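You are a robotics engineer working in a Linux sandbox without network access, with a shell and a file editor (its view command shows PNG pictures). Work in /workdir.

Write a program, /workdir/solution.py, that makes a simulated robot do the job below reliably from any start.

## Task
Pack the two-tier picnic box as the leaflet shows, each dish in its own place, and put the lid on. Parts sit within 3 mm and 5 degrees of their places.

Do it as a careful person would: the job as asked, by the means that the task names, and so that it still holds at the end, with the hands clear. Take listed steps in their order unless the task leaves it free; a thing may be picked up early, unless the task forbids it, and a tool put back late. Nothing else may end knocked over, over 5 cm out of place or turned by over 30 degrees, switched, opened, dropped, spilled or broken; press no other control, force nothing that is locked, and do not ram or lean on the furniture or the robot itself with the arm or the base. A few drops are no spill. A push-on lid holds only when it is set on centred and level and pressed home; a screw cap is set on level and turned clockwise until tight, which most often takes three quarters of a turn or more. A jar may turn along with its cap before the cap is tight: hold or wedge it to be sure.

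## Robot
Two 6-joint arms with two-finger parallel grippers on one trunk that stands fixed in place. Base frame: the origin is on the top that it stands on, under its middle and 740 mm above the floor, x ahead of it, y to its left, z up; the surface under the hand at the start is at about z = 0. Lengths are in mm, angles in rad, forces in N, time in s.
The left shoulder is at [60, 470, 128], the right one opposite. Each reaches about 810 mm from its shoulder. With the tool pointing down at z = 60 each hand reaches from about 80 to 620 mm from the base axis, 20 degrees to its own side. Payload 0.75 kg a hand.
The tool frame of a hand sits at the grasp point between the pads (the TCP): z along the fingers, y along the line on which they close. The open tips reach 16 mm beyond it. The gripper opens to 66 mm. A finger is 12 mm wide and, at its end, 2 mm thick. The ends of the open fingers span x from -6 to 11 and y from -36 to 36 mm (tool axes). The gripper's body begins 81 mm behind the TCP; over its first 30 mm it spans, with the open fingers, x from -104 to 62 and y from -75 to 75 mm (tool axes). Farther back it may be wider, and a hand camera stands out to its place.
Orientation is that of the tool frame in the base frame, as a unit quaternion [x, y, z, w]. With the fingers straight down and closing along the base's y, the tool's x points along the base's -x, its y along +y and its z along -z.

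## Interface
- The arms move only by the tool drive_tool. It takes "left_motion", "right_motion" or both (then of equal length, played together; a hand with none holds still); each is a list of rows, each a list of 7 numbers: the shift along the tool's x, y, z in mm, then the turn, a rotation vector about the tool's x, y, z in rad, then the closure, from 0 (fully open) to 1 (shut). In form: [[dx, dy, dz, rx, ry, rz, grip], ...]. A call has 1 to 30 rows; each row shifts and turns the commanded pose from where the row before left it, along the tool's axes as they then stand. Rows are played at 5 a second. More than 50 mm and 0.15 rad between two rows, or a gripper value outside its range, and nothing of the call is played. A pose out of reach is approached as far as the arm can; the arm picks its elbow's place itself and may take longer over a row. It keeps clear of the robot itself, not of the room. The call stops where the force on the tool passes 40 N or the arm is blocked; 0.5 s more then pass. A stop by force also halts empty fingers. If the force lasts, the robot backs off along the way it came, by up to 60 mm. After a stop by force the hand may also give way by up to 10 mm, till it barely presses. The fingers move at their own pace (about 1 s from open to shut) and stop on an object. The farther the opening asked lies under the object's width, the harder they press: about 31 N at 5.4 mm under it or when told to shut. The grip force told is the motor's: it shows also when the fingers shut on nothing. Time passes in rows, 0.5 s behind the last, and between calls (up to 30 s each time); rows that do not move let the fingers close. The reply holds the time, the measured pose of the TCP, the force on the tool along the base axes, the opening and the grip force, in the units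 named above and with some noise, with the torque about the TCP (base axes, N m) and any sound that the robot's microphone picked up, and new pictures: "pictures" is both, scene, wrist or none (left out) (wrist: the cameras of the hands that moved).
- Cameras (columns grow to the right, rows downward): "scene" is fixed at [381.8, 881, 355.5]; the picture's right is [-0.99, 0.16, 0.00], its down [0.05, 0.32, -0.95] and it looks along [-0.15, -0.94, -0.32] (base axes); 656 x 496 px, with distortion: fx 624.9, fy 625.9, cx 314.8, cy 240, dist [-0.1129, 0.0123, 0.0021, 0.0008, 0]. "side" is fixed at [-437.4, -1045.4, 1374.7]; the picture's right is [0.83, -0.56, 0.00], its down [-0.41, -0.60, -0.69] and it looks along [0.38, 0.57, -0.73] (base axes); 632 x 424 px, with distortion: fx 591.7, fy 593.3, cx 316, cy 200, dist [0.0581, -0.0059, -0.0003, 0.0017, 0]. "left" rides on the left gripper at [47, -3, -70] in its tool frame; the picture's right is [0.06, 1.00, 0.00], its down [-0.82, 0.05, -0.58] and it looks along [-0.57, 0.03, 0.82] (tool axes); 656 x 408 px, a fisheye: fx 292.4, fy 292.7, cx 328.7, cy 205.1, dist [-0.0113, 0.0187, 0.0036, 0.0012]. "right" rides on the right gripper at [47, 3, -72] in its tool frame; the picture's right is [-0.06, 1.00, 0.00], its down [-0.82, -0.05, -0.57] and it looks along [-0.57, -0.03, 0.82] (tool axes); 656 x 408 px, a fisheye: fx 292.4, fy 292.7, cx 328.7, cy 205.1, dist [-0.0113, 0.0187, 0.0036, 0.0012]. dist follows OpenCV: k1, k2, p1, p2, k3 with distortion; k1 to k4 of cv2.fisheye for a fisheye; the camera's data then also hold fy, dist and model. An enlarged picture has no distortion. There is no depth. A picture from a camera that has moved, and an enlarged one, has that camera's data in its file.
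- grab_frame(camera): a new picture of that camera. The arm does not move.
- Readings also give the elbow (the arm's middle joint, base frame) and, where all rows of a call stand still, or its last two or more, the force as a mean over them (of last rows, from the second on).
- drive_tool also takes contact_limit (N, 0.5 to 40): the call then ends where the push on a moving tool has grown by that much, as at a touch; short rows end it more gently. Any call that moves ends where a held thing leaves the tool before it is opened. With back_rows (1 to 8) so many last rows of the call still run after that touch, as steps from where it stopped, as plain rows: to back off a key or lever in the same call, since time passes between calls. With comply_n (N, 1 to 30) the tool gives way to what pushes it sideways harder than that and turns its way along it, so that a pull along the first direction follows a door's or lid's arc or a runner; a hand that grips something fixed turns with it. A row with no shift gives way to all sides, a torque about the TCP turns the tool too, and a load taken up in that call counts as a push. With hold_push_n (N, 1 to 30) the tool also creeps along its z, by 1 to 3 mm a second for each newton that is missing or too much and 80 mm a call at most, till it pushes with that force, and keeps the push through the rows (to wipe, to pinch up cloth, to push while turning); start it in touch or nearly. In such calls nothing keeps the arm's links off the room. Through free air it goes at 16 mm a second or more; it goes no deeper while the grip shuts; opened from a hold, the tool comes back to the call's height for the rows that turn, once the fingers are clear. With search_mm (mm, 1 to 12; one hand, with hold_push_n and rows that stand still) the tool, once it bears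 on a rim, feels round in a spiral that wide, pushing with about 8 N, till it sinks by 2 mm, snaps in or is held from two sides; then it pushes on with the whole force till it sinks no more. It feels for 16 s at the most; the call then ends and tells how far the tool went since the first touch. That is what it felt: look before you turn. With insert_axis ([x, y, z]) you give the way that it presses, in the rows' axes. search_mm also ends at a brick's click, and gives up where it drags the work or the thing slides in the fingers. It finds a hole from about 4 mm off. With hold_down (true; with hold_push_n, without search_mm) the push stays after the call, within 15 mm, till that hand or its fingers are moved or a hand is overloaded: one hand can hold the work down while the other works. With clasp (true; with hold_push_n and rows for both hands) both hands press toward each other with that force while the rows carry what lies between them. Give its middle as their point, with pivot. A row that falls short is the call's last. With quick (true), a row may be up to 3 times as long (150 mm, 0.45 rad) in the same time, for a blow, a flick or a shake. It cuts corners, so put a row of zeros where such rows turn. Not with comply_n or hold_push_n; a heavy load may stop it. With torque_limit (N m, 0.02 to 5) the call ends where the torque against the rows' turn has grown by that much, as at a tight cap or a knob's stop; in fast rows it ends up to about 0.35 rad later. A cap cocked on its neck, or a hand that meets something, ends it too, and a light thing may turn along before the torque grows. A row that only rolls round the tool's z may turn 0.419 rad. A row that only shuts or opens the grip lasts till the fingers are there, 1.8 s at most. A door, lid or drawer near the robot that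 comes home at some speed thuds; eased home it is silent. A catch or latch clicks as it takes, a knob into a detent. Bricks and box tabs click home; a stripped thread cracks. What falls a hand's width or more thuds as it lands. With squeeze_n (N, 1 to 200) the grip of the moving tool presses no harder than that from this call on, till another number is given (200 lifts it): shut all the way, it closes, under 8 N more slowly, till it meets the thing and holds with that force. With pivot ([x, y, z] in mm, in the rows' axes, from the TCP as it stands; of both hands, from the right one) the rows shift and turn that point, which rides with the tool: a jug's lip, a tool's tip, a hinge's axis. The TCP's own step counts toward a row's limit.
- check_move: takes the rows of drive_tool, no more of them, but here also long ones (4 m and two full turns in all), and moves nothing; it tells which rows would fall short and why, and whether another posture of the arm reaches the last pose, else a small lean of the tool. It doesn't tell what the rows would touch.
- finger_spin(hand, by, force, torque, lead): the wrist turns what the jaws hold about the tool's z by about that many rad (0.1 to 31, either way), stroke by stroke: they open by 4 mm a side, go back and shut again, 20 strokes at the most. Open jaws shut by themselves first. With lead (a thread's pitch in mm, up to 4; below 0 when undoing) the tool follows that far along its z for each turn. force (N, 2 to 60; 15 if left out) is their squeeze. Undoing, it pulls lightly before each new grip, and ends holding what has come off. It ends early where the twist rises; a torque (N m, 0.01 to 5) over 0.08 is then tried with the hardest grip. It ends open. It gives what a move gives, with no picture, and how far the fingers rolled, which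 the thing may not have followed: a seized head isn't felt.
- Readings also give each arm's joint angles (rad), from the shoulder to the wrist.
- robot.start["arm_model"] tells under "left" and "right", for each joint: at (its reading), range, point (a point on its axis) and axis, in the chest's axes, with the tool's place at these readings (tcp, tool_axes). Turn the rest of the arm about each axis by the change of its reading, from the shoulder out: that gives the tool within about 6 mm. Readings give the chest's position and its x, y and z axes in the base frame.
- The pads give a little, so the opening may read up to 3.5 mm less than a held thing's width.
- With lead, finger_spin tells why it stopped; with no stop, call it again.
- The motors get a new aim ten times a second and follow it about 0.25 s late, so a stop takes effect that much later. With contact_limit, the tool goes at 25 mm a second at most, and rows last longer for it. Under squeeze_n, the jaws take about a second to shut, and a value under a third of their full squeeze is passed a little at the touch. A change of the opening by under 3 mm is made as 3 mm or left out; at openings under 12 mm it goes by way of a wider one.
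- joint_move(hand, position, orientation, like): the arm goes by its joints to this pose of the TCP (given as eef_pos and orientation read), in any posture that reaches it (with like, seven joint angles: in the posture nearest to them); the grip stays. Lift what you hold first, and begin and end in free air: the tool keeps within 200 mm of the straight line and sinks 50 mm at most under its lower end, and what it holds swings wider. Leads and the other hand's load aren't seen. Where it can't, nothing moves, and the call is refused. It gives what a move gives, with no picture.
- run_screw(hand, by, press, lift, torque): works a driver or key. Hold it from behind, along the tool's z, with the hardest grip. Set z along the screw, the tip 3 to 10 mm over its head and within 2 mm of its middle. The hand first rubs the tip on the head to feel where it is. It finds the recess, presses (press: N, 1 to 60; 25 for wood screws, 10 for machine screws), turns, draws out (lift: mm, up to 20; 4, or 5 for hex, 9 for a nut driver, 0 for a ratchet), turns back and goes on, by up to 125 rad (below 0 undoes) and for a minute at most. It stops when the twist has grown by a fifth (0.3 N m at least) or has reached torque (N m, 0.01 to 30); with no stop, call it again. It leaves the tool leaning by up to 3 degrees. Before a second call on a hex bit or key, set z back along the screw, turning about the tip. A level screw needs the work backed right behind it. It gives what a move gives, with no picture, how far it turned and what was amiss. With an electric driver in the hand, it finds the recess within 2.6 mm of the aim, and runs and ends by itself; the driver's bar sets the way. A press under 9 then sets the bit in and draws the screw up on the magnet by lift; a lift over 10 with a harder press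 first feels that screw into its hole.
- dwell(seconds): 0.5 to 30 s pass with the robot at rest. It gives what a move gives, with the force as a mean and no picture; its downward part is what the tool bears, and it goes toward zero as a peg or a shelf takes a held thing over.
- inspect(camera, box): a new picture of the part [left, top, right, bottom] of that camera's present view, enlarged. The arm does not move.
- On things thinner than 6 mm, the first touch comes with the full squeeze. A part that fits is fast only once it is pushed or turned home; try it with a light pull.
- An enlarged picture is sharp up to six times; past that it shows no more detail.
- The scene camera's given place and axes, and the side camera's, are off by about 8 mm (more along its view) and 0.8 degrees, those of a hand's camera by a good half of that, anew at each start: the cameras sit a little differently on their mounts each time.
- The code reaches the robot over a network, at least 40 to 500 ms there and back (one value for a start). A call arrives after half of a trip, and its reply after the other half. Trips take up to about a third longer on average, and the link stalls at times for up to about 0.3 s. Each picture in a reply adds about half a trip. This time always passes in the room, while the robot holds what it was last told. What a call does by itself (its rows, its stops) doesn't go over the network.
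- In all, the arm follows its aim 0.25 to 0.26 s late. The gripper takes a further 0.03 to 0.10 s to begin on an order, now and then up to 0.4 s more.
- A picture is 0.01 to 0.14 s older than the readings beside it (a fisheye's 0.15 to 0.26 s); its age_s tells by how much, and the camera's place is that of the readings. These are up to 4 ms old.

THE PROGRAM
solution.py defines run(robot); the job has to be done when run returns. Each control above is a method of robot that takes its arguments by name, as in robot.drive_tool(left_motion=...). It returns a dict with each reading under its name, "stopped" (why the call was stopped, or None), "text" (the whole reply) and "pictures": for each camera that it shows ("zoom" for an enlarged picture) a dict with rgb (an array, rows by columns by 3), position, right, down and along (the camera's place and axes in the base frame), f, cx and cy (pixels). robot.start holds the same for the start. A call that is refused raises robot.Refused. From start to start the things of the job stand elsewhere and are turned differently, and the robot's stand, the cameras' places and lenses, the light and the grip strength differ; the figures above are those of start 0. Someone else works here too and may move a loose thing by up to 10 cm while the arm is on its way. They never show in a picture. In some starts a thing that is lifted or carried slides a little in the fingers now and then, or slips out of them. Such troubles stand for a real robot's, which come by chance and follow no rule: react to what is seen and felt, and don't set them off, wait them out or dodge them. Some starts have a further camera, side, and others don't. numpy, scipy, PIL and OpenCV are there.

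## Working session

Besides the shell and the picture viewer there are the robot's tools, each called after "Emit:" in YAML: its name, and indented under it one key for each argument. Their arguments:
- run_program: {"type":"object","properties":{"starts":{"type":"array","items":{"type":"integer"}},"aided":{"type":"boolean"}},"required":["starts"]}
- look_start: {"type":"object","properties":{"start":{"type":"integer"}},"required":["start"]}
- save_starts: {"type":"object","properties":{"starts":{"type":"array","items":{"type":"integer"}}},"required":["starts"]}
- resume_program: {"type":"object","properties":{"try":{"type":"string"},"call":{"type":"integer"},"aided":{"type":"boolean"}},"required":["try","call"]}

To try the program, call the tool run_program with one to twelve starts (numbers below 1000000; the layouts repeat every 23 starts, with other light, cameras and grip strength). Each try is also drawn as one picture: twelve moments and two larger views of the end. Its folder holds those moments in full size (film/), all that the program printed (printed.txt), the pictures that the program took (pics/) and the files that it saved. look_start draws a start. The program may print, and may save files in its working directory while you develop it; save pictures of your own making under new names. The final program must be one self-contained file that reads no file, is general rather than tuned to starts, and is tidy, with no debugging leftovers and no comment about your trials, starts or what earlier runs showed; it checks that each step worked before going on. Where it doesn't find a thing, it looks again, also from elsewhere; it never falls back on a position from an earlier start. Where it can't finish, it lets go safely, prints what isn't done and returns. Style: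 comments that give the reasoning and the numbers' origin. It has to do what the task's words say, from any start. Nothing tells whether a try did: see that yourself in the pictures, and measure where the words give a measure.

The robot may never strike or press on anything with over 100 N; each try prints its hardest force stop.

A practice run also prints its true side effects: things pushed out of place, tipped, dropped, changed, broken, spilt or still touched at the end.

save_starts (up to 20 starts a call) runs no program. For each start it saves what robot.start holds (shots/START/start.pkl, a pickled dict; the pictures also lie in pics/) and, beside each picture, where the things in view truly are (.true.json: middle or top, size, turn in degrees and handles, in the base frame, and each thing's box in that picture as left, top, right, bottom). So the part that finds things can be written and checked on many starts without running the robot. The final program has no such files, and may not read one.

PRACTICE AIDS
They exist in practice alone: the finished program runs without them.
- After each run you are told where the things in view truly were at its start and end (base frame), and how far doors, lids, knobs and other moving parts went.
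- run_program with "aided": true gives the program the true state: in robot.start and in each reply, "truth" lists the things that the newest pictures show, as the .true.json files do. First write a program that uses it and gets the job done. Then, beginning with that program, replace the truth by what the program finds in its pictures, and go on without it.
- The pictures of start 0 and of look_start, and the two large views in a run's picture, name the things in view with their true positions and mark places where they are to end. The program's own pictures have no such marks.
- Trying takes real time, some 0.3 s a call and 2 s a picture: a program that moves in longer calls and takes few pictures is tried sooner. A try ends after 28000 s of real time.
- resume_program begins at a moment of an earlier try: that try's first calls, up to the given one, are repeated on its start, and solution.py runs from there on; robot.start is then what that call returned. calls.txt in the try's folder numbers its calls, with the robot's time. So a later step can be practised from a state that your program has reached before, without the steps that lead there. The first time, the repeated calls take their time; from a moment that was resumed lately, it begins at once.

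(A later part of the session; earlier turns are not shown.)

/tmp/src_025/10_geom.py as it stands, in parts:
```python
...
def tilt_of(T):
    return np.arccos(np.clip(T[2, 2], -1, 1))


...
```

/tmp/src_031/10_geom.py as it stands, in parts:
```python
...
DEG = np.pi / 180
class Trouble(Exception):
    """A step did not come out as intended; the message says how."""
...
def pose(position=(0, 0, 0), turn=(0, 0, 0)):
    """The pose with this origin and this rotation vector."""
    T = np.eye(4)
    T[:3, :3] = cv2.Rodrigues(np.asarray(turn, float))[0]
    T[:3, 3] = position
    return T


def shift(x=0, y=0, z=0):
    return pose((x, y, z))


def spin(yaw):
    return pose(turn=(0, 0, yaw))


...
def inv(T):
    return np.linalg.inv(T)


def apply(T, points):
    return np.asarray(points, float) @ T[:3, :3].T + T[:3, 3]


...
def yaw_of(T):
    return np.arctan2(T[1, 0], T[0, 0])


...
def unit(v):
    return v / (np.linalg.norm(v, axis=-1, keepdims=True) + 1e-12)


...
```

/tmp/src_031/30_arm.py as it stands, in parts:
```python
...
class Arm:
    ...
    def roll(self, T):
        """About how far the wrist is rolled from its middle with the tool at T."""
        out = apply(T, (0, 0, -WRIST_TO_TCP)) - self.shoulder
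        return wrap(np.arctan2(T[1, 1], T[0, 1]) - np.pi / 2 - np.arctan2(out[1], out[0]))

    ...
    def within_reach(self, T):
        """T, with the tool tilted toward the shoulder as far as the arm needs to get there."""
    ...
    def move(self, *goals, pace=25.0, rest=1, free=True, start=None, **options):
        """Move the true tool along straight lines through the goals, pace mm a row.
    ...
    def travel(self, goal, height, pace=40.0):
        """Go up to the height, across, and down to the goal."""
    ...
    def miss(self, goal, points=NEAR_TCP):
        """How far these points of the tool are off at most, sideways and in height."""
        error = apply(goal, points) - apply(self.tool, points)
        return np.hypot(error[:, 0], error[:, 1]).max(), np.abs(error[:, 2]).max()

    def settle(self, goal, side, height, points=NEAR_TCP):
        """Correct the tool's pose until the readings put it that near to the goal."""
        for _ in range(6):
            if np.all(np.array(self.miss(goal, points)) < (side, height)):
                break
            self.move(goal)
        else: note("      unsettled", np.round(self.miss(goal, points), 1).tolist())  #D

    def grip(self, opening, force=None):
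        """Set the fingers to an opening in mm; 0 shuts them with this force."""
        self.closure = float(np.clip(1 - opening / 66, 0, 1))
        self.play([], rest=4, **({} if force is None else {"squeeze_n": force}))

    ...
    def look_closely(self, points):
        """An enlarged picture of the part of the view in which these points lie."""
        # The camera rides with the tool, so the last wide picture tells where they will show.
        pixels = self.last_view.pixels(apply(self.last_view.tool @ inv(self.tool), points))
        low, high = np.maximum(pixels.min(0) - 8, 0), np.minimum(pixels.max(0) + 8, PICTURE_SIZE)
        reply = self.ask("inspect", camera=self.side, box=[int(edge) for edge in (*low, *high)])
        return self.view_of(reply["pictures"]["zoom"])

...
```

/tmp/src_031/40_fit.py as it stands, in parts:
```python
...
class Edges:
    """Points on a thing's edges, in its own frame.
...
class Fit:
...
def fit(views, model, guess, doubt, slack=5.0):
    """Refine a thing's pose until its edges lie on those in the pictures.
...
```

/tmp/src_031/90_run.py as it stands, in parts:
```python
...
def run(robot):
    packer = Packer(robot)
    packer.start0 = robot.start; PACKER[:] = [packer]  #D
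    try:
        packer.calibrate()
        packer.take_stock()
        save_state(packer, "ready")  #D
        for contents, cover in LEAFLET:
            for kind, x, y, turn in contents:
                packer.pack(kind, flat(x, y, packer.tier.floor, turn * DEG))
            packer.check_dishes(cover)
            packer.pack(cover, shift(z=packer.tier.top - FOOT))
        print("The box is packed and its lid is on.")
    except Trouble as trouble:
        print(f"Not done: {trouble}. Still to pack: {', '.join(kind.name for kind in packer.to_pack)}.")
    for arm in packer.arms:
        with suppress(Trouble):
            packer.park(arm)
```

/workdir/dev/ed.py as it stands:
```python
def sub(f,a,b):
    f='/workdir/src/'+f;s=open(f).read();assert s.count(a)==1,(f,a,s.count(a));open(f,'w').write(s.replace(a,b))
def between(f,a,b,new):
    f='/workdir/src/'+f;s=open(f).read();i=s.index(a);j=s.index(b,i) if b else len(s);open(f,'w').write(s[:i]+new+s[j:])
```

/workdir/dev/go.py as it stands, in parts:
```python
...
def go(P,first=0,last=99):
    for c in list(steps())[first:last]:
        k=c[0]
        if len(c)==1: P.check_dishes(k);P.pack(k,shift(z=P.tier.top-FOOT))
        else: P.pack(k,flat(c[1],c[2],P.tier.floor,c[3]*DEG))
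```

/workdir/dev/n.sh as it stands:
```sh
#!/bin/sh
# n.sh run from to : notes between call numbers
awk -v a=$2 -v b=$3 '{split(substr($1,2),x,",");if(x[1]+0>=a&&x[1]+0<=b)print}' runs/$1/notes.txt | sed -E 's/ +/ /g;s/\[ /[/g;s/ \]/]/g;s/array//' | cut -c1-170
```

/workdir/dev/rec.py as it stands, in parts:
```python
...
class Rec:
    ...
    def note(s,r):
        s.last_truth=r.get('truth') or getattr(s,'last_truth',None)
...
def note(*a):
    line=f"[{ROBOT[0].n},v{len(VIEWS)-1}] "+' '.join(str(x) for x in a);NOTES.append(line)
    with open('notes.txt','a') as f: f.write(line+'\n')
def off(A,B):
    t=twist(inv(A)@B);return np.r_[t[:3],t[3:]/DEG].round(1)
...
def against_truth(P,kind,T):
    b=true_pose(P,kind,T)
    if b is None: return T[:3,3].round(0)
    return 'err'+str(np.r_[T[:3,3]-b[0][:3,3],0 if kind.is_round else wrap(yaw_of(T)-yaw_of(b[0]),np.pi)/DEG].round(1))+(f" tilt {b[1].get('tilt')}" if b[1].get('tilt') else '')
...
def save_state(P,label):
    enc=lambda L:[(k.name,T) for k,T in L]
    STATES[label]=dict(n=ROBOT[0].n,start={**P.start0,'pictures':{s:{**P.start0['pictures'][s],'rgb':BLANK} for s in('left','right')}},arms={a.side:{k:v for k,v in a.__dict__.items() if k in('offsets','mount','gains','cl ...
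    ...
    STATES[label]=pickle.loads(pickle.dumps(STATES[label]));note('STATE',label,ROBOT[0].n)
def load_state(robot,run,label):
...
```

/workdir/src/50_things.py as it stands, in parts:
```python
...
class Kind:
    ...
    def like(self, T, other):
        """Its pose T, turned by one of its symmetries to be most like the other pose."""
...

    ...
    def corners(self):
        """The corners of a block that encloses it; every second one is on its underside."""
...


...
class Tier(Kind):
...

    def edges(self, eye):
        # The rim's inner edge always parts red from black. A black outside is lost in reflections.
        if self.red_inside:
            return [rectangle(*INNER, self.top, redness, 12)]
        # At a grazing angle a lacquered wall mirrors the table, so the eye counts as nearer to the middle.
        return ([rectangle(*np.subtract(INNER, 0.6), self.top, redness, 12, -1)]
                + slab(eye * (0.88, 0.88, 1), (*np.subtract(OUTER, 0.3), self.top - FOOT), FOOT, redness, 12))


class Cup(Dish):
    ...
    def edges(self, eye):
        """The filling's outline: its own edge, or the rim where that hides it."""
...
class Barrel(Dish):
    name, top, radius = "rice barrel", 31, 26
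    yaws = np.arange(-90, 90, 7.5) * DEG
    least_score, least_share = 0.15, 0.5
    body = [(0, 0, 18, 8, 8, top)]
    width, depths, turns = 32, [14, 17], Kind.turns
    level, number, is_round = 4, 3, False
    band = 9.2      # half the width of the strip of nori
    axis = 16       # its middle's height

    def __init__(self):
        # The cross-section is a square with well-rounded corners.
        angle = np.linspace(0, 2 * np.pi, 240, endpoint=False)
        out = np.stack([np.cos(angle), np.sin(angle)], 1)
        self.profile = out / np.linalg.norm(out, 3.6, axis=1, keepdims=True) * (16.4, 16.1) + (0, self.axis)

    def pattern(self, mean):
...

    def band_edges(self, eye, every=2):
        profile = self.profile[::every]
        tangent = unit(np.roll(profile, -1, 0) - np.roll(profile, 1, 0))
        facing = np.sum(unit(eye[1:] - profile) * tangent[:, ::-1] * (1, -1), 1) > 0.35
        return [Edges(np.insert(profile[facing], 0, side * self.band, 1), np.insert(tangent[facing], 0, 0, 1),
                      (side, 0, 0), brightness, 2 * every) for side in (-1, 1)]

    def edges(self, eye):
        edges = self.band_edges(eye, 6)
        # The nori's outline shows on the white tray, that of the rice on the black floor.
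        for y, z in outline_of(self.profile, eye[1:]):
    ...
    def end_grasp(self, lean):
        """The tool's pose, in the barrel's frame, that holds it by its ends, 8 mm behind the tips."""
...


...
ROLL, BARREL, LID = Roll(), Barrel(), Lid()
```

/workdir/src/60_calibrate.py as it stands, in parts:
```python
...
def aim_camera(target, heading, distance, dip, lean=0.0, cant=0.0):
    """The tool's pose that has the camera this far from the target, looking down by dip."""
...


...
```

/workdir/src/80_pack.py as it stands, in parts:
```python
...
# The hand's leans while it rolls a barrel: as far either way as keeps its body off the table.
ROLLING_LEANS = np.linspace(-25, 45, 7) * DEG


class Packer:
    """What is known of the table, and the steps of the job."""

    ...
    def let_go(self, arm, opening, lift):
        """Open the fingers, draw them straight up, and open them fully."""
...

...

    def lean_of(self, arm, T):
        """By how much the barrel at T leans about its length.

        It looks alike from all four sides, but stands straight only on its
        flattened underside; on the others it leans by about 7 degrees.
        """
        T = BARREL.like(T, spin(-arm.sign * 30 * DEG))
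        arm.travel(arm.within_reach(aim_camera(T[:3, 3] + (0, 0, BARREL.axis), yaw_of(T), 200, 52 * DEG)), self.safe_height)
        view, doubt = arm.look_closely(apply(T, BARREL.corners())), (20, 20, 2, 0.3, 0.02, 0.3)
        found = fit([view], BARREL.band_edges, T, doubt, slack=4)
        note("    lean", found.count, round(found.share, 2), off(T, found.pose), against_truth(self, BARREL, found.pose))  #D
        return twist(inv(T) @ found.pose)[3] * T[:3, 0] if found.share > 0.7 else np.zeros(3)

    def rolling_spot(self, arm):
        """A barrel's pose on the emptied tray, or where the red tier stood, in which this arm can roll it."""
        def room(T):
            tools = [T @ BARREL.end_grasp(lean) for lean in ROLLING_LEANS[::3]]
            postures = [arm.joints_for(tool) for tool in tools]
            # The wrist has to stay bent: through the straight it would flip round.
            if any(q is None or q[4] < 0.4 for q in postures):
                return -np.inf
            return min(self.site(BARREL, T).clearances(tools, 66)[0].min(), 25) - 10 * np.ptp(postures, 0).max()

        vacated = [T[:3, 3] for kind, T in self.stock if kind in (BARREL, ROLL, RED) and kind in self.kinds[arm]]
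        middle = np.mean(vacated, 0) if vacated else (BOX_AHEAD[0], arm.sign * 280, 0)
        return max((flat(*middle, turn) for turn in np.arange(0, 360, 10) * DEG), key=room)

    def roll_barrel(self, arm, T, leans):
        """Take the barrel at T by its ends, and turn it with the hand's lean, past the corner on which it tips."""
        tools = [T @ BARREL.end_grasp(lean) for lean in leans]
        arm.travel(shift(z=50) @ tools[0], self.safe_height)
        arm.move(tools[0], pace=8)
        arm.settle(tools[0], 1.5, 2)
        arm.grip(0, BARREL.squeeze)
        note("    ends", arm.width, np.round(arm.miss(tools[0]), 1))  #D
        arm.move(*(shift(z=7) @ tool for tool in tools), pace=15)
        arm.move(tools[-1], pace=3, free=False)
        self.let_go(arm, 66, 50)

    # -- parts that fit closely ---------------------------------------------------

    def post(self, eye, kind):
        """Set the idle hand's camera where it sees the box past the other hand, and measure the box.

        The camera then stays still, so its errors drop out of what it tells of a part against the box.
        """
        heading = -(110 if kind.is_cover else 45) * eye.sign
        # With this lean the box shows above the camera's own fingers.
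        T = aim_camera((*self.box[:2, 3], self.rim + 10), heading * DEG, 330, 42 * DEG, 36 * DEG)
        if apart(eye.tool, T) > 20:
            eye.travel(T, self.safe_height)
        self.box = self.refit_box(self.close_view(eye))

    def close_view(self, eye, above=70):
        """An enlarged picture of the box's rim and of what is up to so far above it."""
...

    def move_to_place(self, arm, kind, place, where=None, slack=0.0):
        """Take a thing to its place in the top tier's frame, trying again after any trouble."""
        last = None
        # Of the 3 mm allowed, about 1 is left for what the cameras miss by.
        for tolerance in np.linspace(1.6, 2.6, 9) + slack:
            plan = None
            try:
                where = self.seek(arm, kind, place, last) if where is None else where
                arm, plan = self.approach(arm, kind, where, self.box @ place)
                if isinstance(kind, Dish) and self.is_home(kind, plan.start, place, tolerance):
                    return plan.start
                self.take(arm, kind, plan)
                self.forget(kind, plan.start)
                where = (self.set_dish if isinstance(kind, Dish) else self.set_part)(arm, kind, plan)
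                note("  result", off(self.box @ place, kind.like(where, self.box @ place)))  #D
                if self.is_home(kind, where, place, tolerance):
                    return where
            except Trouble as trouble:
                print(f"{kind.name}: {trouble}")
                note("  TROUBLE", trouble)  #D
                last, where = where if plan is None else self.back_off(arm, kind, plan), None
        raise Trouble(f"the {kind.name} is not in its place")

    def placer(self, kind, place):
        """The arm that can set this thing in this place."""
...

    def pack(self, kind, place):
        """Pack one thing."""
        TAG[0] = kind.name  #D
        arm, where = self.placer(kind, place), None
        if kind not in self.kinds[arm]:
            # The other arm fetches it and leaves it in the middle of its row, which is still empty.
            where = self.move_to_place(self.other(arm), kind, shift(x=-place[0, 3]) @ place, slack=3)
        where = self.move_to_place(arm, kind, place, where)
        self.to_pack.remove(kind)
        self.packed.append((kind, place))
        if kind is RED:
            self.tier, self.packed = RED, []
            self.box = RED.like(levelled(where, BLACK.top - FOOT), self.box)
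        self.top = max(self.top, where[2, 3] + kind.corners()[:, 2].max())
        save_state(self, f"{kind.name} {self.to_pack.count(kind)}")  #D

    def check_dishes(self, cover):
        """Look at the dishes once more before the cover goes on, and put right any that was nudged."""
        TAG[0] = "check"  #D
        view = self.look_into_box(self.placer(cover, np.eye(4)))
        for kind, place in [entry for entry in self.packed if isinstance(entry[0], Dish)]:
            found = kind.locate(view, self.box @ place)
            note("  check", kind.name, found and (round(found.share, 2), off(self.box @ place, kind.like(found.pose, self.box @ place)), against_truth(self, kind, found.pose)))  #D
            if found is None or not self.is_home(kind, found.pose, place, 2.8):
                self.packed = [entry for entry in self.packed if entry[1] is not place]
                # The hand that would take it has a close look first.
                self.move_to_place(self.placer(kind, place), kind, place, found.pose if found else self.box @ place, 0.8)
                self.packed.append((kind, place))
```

```bash
cd /workdir && python3 - <<'EOF'
exec(open('dev/ed.py').read())
f='50_things.py'
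sub(f,"axis = 16       # its middle's height","axis = 15.5     # its middle's height")
sub(f,"        self.profile = out / np.linalg.norm(out, 3.6, axis=1, keepdims=True) * (16.4, 16.1) + (0, self.axis)",
"        self.profile = out / np.linalg.norm(out, 3.55, axis=1, keepdims=True) * (16.8, 16) + (0, self.axis)")
between(f,'    def band_edges','    def edges(self, eye):\n        edges = self.band_edges','''    def band_edges(self, eye, every=2):
        profile = self.profile[::every]
        tangent = unit(np.roll(profile, -1, 0) - np.roll(profile, 1, 0))
        outward = tangent[:, ::-1] * (1, -1)
        facing = np.sum(unit(eye[1:] - profile) * outward, 1) > 0.3
        # The nori is 0.8 mm thick, so on the eye's side it meets the rice that much lower.
        return [Edges(np.insert((profile - 0.8 * outward * (side * eye[0] > self.band))[facing], 0, side * self.band, 1),
                      np.insert(tangent[facing], 0, 0, 1), (side, 0, 0), brightness, 2 * every) for side in (-1, 1)]

''')
f='80_pack.py'
between(f,'    def lean_of','    def rolling_spot','''    def tilt_of(self, arm, T):
        """How the barrel at T is tilted, as a rotation vector in the base frame, or None if it stands straight.

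        It looks alike from all four sides, but only its underside is flat; on the others it rests askew.
        """
        T = BARREL.like(T, spin(-arm.sign * 30 * DEG))
        end_on = aim_camera(apply(T, (0, 0, BARREL.axis)), yaw_of(T), 200, 52 * DEG)
        arm.travel(arm.within_reach(end_on), self.safe_height)
        view, found = arm.look_closely(apply(T, BARREL.corners())), Fit(T, 0, 0, None)
        for slack in (5, 2):
            found = fit([view], BARREL.band_edges, found.pose, (20, 20, 0.7, 0.3, 0.1, 0.3), slack)
        note("    tilt", found.count, round(found.share, 2), off(T, found.pose), against_truth(self, BARREL, found.pose))  #D
        tilt = np.cross((0, 0, 1), found.pose[:3, 2])
        # Upright it reads about 1 degree, otherwise 7 or more.
        return tilt if found.share > 0.7 and np.linalg.norm(tilt) > 4.5 * DEG else None

''')
between(f,'    def roll_barrel','    # -- parts that fit','''    def roll_barrel(self, arm, T, leans):
        """Take the barrel at T by its ends, and turn it with the hand's lean, past the corner on which it tips."""
        tools = [T @ BARREL.end_grasp(lean) for lean in leans]
        with suppress(Trouble):     # the look that follows tells how it went
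            arm.travel(shift(z=50) @ tools[0], self.safe_height)
            arm.move(tools[0], pace=8)
            arm.settle(tools[0], 1.3, 1.6)
            arm.grip(0, BARREL.squeeze)
            note("    ends", arm.width, np.round(arm.miss(tools[0]), 1))  #D
            arm.move(*(shift(z=7) @ tool for tool in tools), pace=15)
            arm.move(tools[-1], pace=3, free=False)
        self.let_go(arm, 66, 50)

    def roll_upright(self, arm, where):
        """Take a barrel out and roll it, side by side, onto its underside; returns where it then lies."""
        spot, way = self.rolling_spot(arm), 0
        for _ in range(7):
            where = self.move_to_place(arm, BARREL, inv(self.box) @ spot, where, ANYWHERE_NEAR)
            tilt = self.tilt_of(arm, where)
            if tilt is None:
                return where
            # It leans toward the shorter way round. Keeping to one way gets there in any case.
            way = way or (1 if tilt @ spot[:3, 0] > 0 else -1)
            self.roll_barrel(arm, BARREL.like(where, spot), ROLLING_LEANS[::way])
        raise Trouble("a rice barrel does not come to lie on its underside")

''')
sub(f,'''ROLLING_LEANS = np.linspace(-25, 45, 7) * DEG
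''','''ROLLING_LEANS = np.linspace(-25, 45, 7) * DEG
# How far a dish may be seen from its place, in mm, at the first and at the last try. Of the 3 mm
# allowed, the cameras' error takes up to 1; packing may be lenient in the end, since a check follows.
WHEN_PACKING, WHEN_CHECKING, ANYWHERE_NEAR = (1.5, 4), (2.1, 2.7), (5, 12)
''')
sub(f,'''    def move_to_place(self, arm, kind, place, where=None, slack=0.0):''','''    def move_to_place(self, arm, kind, place, where, tolerances):''')
sub(f,'''        # Of the 3 mm allowed, about 1 is left for what the cameras miss by.
        for tolerance in np.linspace(1.6, 2.6, 9) + slack:''','''        for tolerance in np.linspace(*tolerances, 10):''')
sub(f,"shift(x=-place[0, 3]) @ place, slack=3)","shift(x=-place[0, 3]) @ place, None, ANYWHERE_NEAR)")
sub(f,"where = self.move_to_place(arm, kind, place, where)\n","where = self.move_to_place(arm, kind, place, where, WHEN_PACKING)\n")
between(f,'    def check_dishes',None,'''    def check_dish(self, kind, place):
        """Have the hand that would take a packed dish look at it closely, and put it right if need be."""
        arm, where = self.placer(kind, place), self.box @ place
        self.packed = [entry for entry in self.packed if entry[1] is not place]
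        self.to_pack.append(kind)
        if kind is BARREL:
            where = self.move_to_place(arm, kind, place, where, ANYWHERE_NEAR)
            if self.tilt_of(arm, where) is not None:
                where = self.roll_upright(arm, where)
        self.move_to_place(arm, kind, place, where, WHEN_CHECKING)
        self.to_pack.remove(kind)
        self.packed.append((kind, place))

    def check_dishes(self):
        """Go over the dishes before they are covered, until a round leaves all of them untouched."""
        TAG[0] = "check"  #D
        for _ in range(4):
            grasps = self.grasps
            for kind, place in [entry for entry in self.packed if isinstance(entry[0], Dish)]:
                self.check_dish(kind, place)
            if self.grasps == grasps:
                break
        save_state(self, f"checked {len(self.to_pack)}")  #D
''')
sub('90_run.py','packer.check_dishes(cover)','packer.check_dishes()')
s=open('dev/go.py').read().replace('check_dishes(k)','check_dishes()');open('dev/go.py','w').write(s)
EOF
python3 dev/t54.py 031 | tail -8 | head -4
cat > dev/e31.py <<'EOF'
def body(robot):
    P=load_state(robot,'031_start50','sushi roll 0');go(P,15)
EOF
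./build.sh dev/rec.py dev/go.py dev/e31.py
```

```text
rice barrel 41
 mean [-0.22  0.03  2.47 -0.22  0.04  2.49 -0.22  0.12  2.72 -0.5   0.   -0.5  -0.01]
 std  [0.57 0.71 7.32 0.58 0.86 8.29 0.57 1.03 8.2  0.45 0.43 0.46 0.43]
 max  [ 1.75  1.64 27.29  1.75  2.44 30.28  1.76  2.38 31.75  1.52  1.16  1.58  1.15]
1876 solution.py
```

Emit:
resume_program:
  try: "031_start50"
  call: 512
  aided: true

```text
start 50: the program ran to its end; ended at 1564 s after 224 calls; force stops 0; side effects: none; picture: runs/035_start50/film.png
truly, at the start (base frame, mm): red tier middle [355.0, -272.0, 29.0], turned -69.0 degrees; black lid middle [146.0, 251.0, 21.0], turned -93.0 degrees; long gold divider middle [161.0, 26.0, 25.0], turned -73.0 degrees; short gold divider middle [199.0, 38.0, 25.0], turned -73.0 degrees; green divider middle [123.0, 15.0, 25.0], turned -73.0 degrees; black bean cup middle [196.0, -145.0, 17.0], turned 122.0 degrees; green bean cup middle [158.0, -327.0, 17.0], turned 93.0 degrees; potato salad cup middle [98.0, -171.0, 17.0], turned 114.0 degrees; carrot salad cup middle [327.0, -468.0, 17.0], turned 94.0 degrees; rice barrel middle [333.0, 215.0, 19.0], turned -76.0 degrees; rice barrel middle [320.0, 288.0, 19.0], turned -83.0 degrees; rice barrel middle [306.0, 362.0, 19.0], turned -78.0 degrees; sushi roll middle [415.0, 208.0, 18.0], turned 100.0 degrees; sushi roll middle [403.0, 271.0, 18.0], turned 170.0 degrees; sushi roll middle [392.0, 334.0, 18.0], turned -120.0 degrees; sushi roll middle [380.0, 397.0, 18.0], turned -50.0 degrees
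truly, at the end (base frame, mm): red tier middle [339.0, 2.0, 75.0], turned -90.0 degrees; black lid middle [339.0, 2.0, 119.0], turned -91.0 degrees; long gold divider middle [339.0, 1.0, 24.0], turned -90.0 degrees; short gold divider middle [338.0, 1.0, 24.0], turned 180.0 degrees; green divider middle [340.0, 2.0, 76.0], turned -90.0 degrees; black bean cup middle [303.0, 49.0, 22.0], turned 60.0 degrees; green bean cup middle [301.0, -45.0, 22.0], turned 63.0 degrees; potato salad cup middle [378.0, 49.0, 22.0], turned 54.0 degrees; carrot salad cup middle [375.0, -47.0, 22.0], turned 96.0 degrees; rice barrel middle [303.0, -56.0, 72.0], turned -90.0 degrees; rice barrel middle [301.0, 3.0, 72.0], turned -91.0 degrees; rice barrel middle [302.0, 61.0, 72.0], turned -91.0 degrees; sushi roll middle [376.0, -65.0, 71.0], turned -148.0 degrees; sushi roll middle [377.0, -20.0, 71.0], turned 176.0 degrees; sushi roll middle [377.0, 24.0, 71.0], turned -127.0 degrees; sushi roll middle [377.0, 68.0, 71.0], turned -124.0 degrees
lid: the left arm was stopped: stopped in row 5 (left hand): the held thing left the tool; the commanded pose is now the measured one
```

```bash
cd /workdir && dev/n.sh 035_start50 0 1400 | grep -v "box \|at grasp\|width\|down\|in hand" | head -90
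```

```text
[517,v1] plan rice barrel R 8.9 (0, 0, 14, ([3.4, 3.4])) -1 -1
[519,v2] sight 42 0.78 err[0.1 -0.4 0.8 -0.2]
[521,v3] tilt 70 0.97 [1.5 0.6 -0.5 0.9 0.6 0.7] err[1.6 0.2 0.3 0.4]
[522,v3] plan rice barrel R 9.9 (0, 0, 14, ([3.4, 2.7])) 0 -1
[524,v4] sight 42 0.78 err[-0.1 -0.1 0.7 -0.1]
[526,v4] plan rice barrel L 1.4 (0, 0, 17, ([14.9, 14.9])) -1 -1
[528,v5] sight 44 0.79 err[0.6 0.3 1.1 0.4]
[541,v7] sight 44 0.79 err[0.9 -0. 1.3 0.1]
[541,v7] result [0.2 0.6 -0.3 -0.2 -0. -0.6]
[543,v8] tilt 70 0.97 [0.8 0.8 -0.5 0.7 1.1 0.8] err[1.7 0.8 0.7 0.9]
[544,v8] plan rice barrel L 1.4 (0, 0, 17, ([14.9, 14.])) -1 0
[546,v9] sight 44 0.79 err[0.7 0.1 1.1 0.6]
[547,v9] plan rice barrel L 8.9 (0, 0, 14, ([3.4, 3.4])) -1 -1
[549,v10] sight 40 0.71 err[1.9 0.1 1.1 24.6] tilt 83
[551,v11] tilt 66 0.89 [0.3 -1.5 -0.8 -7.6 3.2 -0.5] err[2.2 -1.4 0.4 23.9] tilt 83
[552,v11] plan rice barrel L 7.4 (0, 0, 14, ([71.9, 2.8])) -1 -80
[554,v12] sight 41 0.73 err[1.7 -0.1 0.8 24.3] tilt 83
[568,v14] sight 38 0.7 err[1.1 -1.5 0.1 24.9] tilt 83
[568,v14] result [-0.4 -1.4 -0.4 -0. 0. 0.7]
[570,v15] tilt 64 0.86 [-1.5 -1.5 -0.5 -7.4 3.5 -0.7] err[-0.7 -0.3 -0.4 24.] tilt 83
[575,v15] ends 50.1 [0.4 0.7]
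[581,v15] plan rice barrel L 0.6 (0, 0, 17, ([70.7, 69.3])) -79 -80
[583,v16] sight 44 0.79 err[0.9 -1.3 -0. 0.1]
[596,v18] sight 42 0.78 err[0.8 -0. 0.3 -0.4]
[596,v18] result [0.3 0.1 -0.1 -0. -0. 0.4]
[598,v19] tilt 72 1.0 [-0.5 0.9 -0.7 1. 1.7 0.5] err[1.5 0.7 -0.4 0.1]
[599,v19] plan rice barrel L 3.6 (0, 0, 14, ([3.4, 71.9])) -80 -1
[601,v20] sight 44 0.79 err[0.6 -0.1 0.3 -0.5]
[617,v22] sight 44 0.79 err[-0. 0.1 1.3 -0.3]
[617,v22] result [-0.1 2.2 -0. -0.1 -0.2 3.2]
[618,v22] plan rice barrel L 13.9 (0, 5, 14, ([2.6, 1.2])) 3 -1
[620,v23] sight 43 0.77 err[0.3 -0.3 1.2 -0.]
[633,v25] sight 42 0.75 err[0.5 -0.1 0.8 0.4]
[633,v25] result [-0. 0.2 -0.1 0.2 0.2 -0.1]
[635,v25] plan sushi roll R 9.6 (0, 0, 8, ([3.1, 3.1])) 89 89
[637,v26] sight 44 0.98 err[-0.2 0.1 1.3 0.]
[639,v26] plan sushi roll L 9.1 (0, 15, 8, ([3.4, 3.4])) -46 -46
[641,v27] sight 48 1.0 err[-0.3 -0.8 1.2 0.]
[642,v27] plan sushi roll L 6.4 (0, 10, 8, ([4.6, 4.6])) -45 -45
[644,v28] sight 47 0.98 err[0. -0.6 1.5 0.]
[645,v28] plan sushi roll L 9.6 (0, 0, 8, ([3.1, 3.1])) -90 -90
[647,v29] sight 41 0.91 err[-0.5 0.5 1. 0.]
[649,v29] plan rice barrel R 8.9 (0, 0, 14, ([3.4, 3.4])) -1 -1
[651,v30] sight 44 0.79 err[0.1 -0.2 0.6 -0.2]
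[653,v31] tilt 71 0.99 [1. 0.2 -0.4 0.9 0.7 0.5] err[1.2 -0. 0.2 0.3]
[654,v31] plan rice barrel R 9.8 (0, 0, 14, ([3.4, 2.7])) 0 -1
[656,v32] sight 42 0.78 err[0. -0.4 0.6 -0.3]
[658,v32] plan rice barrel L 1.4 (0, 0, 17, ([14.9, 14.9])) -1 -1
[660,v33] sight 44 0.79 err[0.8 -0.2 1.2 0.4]
[662,v34] tilt 70 0.97 [1.2 0.7 -0.5 0.6 1. 0.5] err[2. 0.5 0.7 0.9]
[663,v34] plan rice barrel L 1.4 (0, 0, 17, ([14.9, 14.])) -1 -1
[665,v35] sight 44 0.79 err[0.9 -0. 1.1 0.4]
[666,v35] plan rice barrel L 8.9 (0, 0, 14, ([3.4, 3.4])) -1 -1
[668,v36] sight 44 0.79 err[0.3 -0.1 1.5 0.2]
[670,v37] tilt 70 0.97 [0.6 0.5 -0.4 0.5 1.2 0.2] err[0.9 0.4 1.1 0.4]
[671,v37] plan rice barrel L 9.3 (0, 0, 14, ([3.4, 3.1])) -1 -1
[673,v38] sight 44 0.79 err[0. -0. 1.4 0.2]
[675,v38] plan sushi roll R 9.6 (0, 0, 8, ([3.1, 3.1])) 89 89
[677,v39] sight 43 0.98 err[-0.4 0.3 0.7 0.]
[679,v39] plan sushi roll L 9.1 (0, 15, 8, ([3.4, 3.4])) -46 -46
[681,v40] sight 48 1.0 err[-0.2 -0.8 0.8 0.]
[682,v40] plan sushi roll L 6.4 (0, 10, 8, ([4.6, 4.6])) -45 -45
[684,v41] sight 47 0.98 err[0.1 -0.6 1.1 0.]
[685,v41] plan sushi roll L 9.6 (0, 0, 8, ([3.1, 3.1])) -91 -91
[687,v42] sight 44 0.96 err[-0.4 0.3 0.8 0.]
[687,v42] STATE checked 1 687
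[688,v42] plan lid L 0.4 (0, 5, -5, ([25.7, 86.2])) -93 -91
[690,v43] sight 159 1.0 err[0.3 -0.3 0.2 -0.3]
[699,v43] TROUBLE the left arm was stopped: stopped in row 5 (left hand): the held thing left the tool; the commanded pose is now the measured one
[712,v46] plan lid L 0.5 (0, 5, -5, ([25.7, 82.])) -93 -91
[714,v47] sight 163 1.0 err[0.7 -0.3 0.3 0.]
[737,v52] seen 296 1.0 [-1.1 -0.4 -0.7 0.6 -0.3 -0.1] err[-1. 0.6 0. 0.5]
[737,v52] result [-1.1 -0.4 -0.7 0.6 -0.3 -0.1]
[737,v52] STATE lid 0 737
```

```bash
cd /workdir && ls && cat build.sh && wc -l src/* && cat dev/sum.py && cat dev/e15.py && cat dev/rec.py && cat dev/go.py
```

```text
__pycache__
build.sh
dev
mont.py
pics
runs
shots
solution.py
src
start0
v
#!/bin/sh
cd /workdir
cat src/[1-9]*.py "$@" > solution.py && python3 -m py_compile solution.py && wc -l solution.py
   96 src/10_geom.py
   90 src/20_view.py
  281 src/30_arm.py
  195 src/40_fit.py
  358 src/50_things.py
   71 src/60_calibrate.py
  114 src/70_plan.py
  555 src/80_pack.py
   28 src/90_run.py
 1788 total
import sys,glob,re,pickle,numpy as np
def judge(T):
    g=lambda n:[t for t in T if n in t['name']]
    L,S=g('long gold')[0],g('short gold')[0];c=(np.array(L['centre'][:2])+S['centre'][:2])/2;a=np.radians(L['yaw']%180-180)
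    out=f"box {c} {np.degrees(a):.0f};";worst=0
    def err(t,x,y,z,c,a):
        e=np.array(t['centre'])-(c[0]+x*np.cos(a)-y*np.sin(a),c[1]+x*np.sin(a)+y*np.cos(a),z);return np.linalg.norm(e)
    E=[err(L,0,0,24,c,a),err(S,0,0,24,c,a)]+[err(g(n)[0],x,y,22,c,a) for n,x,y in(('potato',-47.5,37.5),('carrot',47.5,37.5),('black bean',-47.5,-37.5),('green bean',47.5,-37.5))]+[err(g('red')[0],0,0,75,c,a)]
    R=g('red')[0];c=R['centre'];a=np.radians(R['yaw']%180-180)
    E+=[err(g('green div')[0],0,0,76,c,a)]+[min(err(t,x,-37.5,72,c,a) for t in g('barrel')) for x in(58,0,-58)]+[min(err(t,x,37.5,71,c,a) for t in g('roll')) for x in(66,22,-22,-66)]+[err(g('lid')[0],0,0,119,c,a)]
    return out+' '.join(f'{e:.1f}' for e in E)+f" | barrel yaw {[int(t['yaw']) for t in g('barrel')]} tilts {[t['tilt'] for t in T if t.get('tilt')]}"
for d in sorted(glob.glob(f'runs/{sys.argv[1]}*')):
    print('==',d);out='';N=open(d+'/notes.txt').read().split('\n')
    for l in N:
        b=l.split('] ',1)[-1].strip()
        if b.startswith('calibrated'): out+=re.sub(' +',' ',b)+'\n'
        if b.startswith('plan'): out+='p'
        if b.startswith('box') and 0: out+='.'
        if b.startswith('result'): v=[float(x) for x in re.findall(r'-?\d+\.?\d*',b)];out+=f'({v[0]:g},{v[1]:g},{v[2]:g})'
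        if b.startswith('watch'): out+='w'
        if b.startswith('unsettled'): out+='u'
        if b.startswith('TROUBLE'): out+=f' !{l.split(",")[0][1:]}:{b[8:60]}! '
        if b.startswith('STATE') and 'ready' not in b: out+=' '+''.join(w[0] for w in b.split()[1:-2]).upper()+b.split()[-1]+'; '
    print(out[:1500])
    try:
        D=pickle.load(open(d+'/log.pkl','rb'));T={}
        for t in [x[3]['truth'] for x in D['log'] if x[3].get('truth')]:
            for n in {a['name'] for a in t}:
                same=[a for a in t if a['name']==n]
                if len(same)>=len(T.get(n,[])): T[n]=same
        if T: print(judge(sum(T.values(),[])))
    except Exception as e: print(repr(e))
    try:
        last={}
        for n,name,k,r in D['log']:
            for t in r.get('truth') or []:
                if t.get('tilt',0)>8 and abs(last.get(t['name'],0)-t['tilt'])>8: last[t['name']]=t['tilt'];print('  tilted',n,t['name'],t['centre'],t['tilt'])
    except Exception as e: print(repr(e))
    C=[re.sub(r'np.float64|array| +(?=[ \]])|(?<=\[) +','',l.split('check ')[1]) for l in N if '  check' in l]
    E=np.array([[float(x) for x in re.findall(r'-?\d+\.?\d*',c.split('err')[1])][:2] for c in C if 'err' in c])
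    if len(C): print('  check errs',np.hypot(*E.T).round(1),[c for c in C if 'None' in c])
def body(robot): real_run(robot)


import pickle, time, os, traceback
np.set_printoptions(suppress=True,linewidth=220,precision=1,legacy='1.25')
class Rec:
    """dev: logs calls"""
    def __init__(s,robot):
        s._r=robot;s.start=robot.start;s.Refused=robot.Refused;s.log=[];s.n=0
        s.note(robot.start);ROBOT[:]=[s]
    def note(s,r):
        s.last_truth=r.get('truth') or getattr(s,'last_truth',None)
    def __getattr__(s,name):
        def f(**k):
            r=getattr(s._r,name)(**k);s.n+=1;s.note(r)
            s.log.append((s.n,name,k,{a:b for a,b in r.items() if a not in('pictures','arm_model')}))
            return r
        return f
VIEWS=[];TAG=[''];ROBOT=[];NOTES=[]
def note(*a):
    line=f"[{ROBOT[0].n},v{len(VIEWS)-1}] "+' '.join(str(x) for x in a);NOTES.append(line)
    with open('notes.txt','a') as f: f.write(line+'\n')
def off(A,B):
    t=twist(inv(A)@B);return np.r_[t[:3],t[3:]/DEG].round(1)
def true_pose(P,kind,T):
    best=None
    for t in ROBOT[0].last_truth or []:
        if t['name']==kind.name or(kind is LID and 'lid' in t['name']):
            G=P.first_box@inv(flat(340,0,0,-np.pi/2))@flat(*t['centre'][:2],t['centre'][2]-t['size'][2]/2 if kind is not BARREL else t['centre'][2]-15.5,(t['yaw']+(90 if kind is BARREL else 0))*DEG)
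            if best is None or apart(G,T)<apart(best[0],T): best=(G,t)
    return best
def against_truth(P,kind,T):
    b=true_pose(P,kind,T)
    if b is None: return T[:3,3].round(0)
    return 'err'+str(np.r_[T[:3,3]-b[0][:3,3],0 if kind.is_round else wrap(yaw_of(T)-yaw_of(b[0]),np.pi)/DEG].round(1))+(f" tilt {b[1].get('tilt')}" if b[1].get('tilt') else '')
_view_of=Arm.view_of
def _logged_view_of(arm,picture):
    view=_view_of(arm,picture)
    if not hasattr(arm,'last_view'): return view
    p=dict(picture);p['rgb']=cv2.imencode('.png',p['rgb'])[1]
    view.index=len(VIEWS)
    VIEWS.append(dict(tag=TAG[0],side=arm.side,picture=p,pose=view.pose,q=view.q,stated=view.stated,tool=view.tool,width=arm.width,call=arm.robot.n,truth=arm.robot.last_truth,offsets=arm.offsets,mount=arm.mount,gains=arm.gains,held=arm.held,box=PACKER[0].box if PACKER else None))
    return view
Arm.view_of=_logged_view_of
PACKER=[];STATES={};BLANK=None
def snap(arm,tag,box=None):
    TAG[0]=tag
    return arm.view_of(arm.robot.grab_frame(camera=arm.side)['pictures'][arm.side] if box is None else arm.robot.inspect(camera=arm.side,box=[int(b) for b in box])['pictures']['zoom'])
def zoom(arm,tag,point,half):
    v=snap(arm,tag+'/wide');u=v.pixels(point);u=np.clip(u,half,[655-half,407-half])
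    return snap(arm,tag,[u[0]-half,u[1]-half,u[0]+half,u[1]+half])
ALLK={k.name:k for k in(BLACK,RED,LONG_GOLD,SHORT_GOLD,GREEN,POTATO,CARROT,BLACK_BEAN,GREEN_BEAN,ROLL,BARREL,LID)}
def save_state(P,label):
    enc=lambda L:[(k.name,T) for k,T in L]
    STATES[label]=dict(n=ROBOT[0].n,start={**P.start0,'pictures':{s:{**P.start0['pictures'][s],'rgb':BLANK} for s in('left','right')}},arms={a.side:{k:v for k,v in a.__dict__.items() if k in('offsets','mount','gains','closure','held','direction','drift','command')} for a in(P.left,P.right)},
        packer={k:v for k,v in P.__dict__.items() if isinstance(v,(np.ndarray,float,int))},tier=P.tier.name,packed=enc(P.packed),loose=enc(P.loose),to_pack=[k.name for k in P.to_pack])
    STATES[label]=pickle.loads(pickle.dumps(STATES[label]));note('STATE',label,ROBOT[0].n)
def load_state(robot,run,label):
    S=pickle.load(open(f'/workdir/runs/{run}/log.pkl','rb'))['states'][label];now=robot.start
    S['start'].setdefault('pictures',{s:dict(next(v['picture'] for v in pickle.load(open(f'/workdir/runs/{run}/log.pkl','rb'))['views'] if v['side']==s)) for s in('left','right')})
    for p in S['start']['pictures'].values(): p['rgb']=np.zeros((408,656,3),np.uint8)
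    robot.start=S['start'];P=Packer(robot);P.start0=S['start'];robot.n=S['n']
    for a in(P.left,P.right):
        a.__dict__.update(S['arms'][a.side]);a.take_in(now);a.look()
    P.__dict__.update(S['packer']);P.tier=ALLK[S['tier']];P.packed=[(ALLK[k],T) for k,T in S['packed']];P.loose=[(ALLK[k],T) for k,T in S['loose']]
    A=pickle.load(open(f'/workdir/runs/{run}/log.pkl','rb'))['states'];P.stock=[(ALLK[k],T) for k,T in A.get('ready',S)['loose']];STATES['ready']=A.get('ready',S)
    P.to_pack=[ALLK[k] for k in S['to_pack']];PACKER[:]=[P];STATES['from']=S;return P
def new_packer(robot):
    P=Packer(robot);P.start0=robot.start;PACKER[:]=[P];return P
def dump(robot,**more):
    st={k:v for k,v in robot.start.items() if k!='pictures'}
    pickle.dump(dict(views=VIEWS,log=robot.log,start=st,states=STATES,**more),open('log.pkl','wb'))
real_run=run
def run(robot):
    robot=Rec(robot)
    try: body(robot)
    except Exception: note(traceback.format_exc());print(traceback.format_exc()[-600:])
    finally: dump(robot)
def steps():
    for contents,cover in LEAFLET:
        for c in contents: yield c
        yield (cover,)
def go(P,first=0,last=99):
    for c in list(steps())[first:last]:
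        k=c[0]
        if len(c)==1: P.check_dishes();P.pack(k,shift(z=P.tier.top-FOOT))
        else: P.pack(k,flat(c[1],c[2],P.tier.floor,c[3]*DEG))
```

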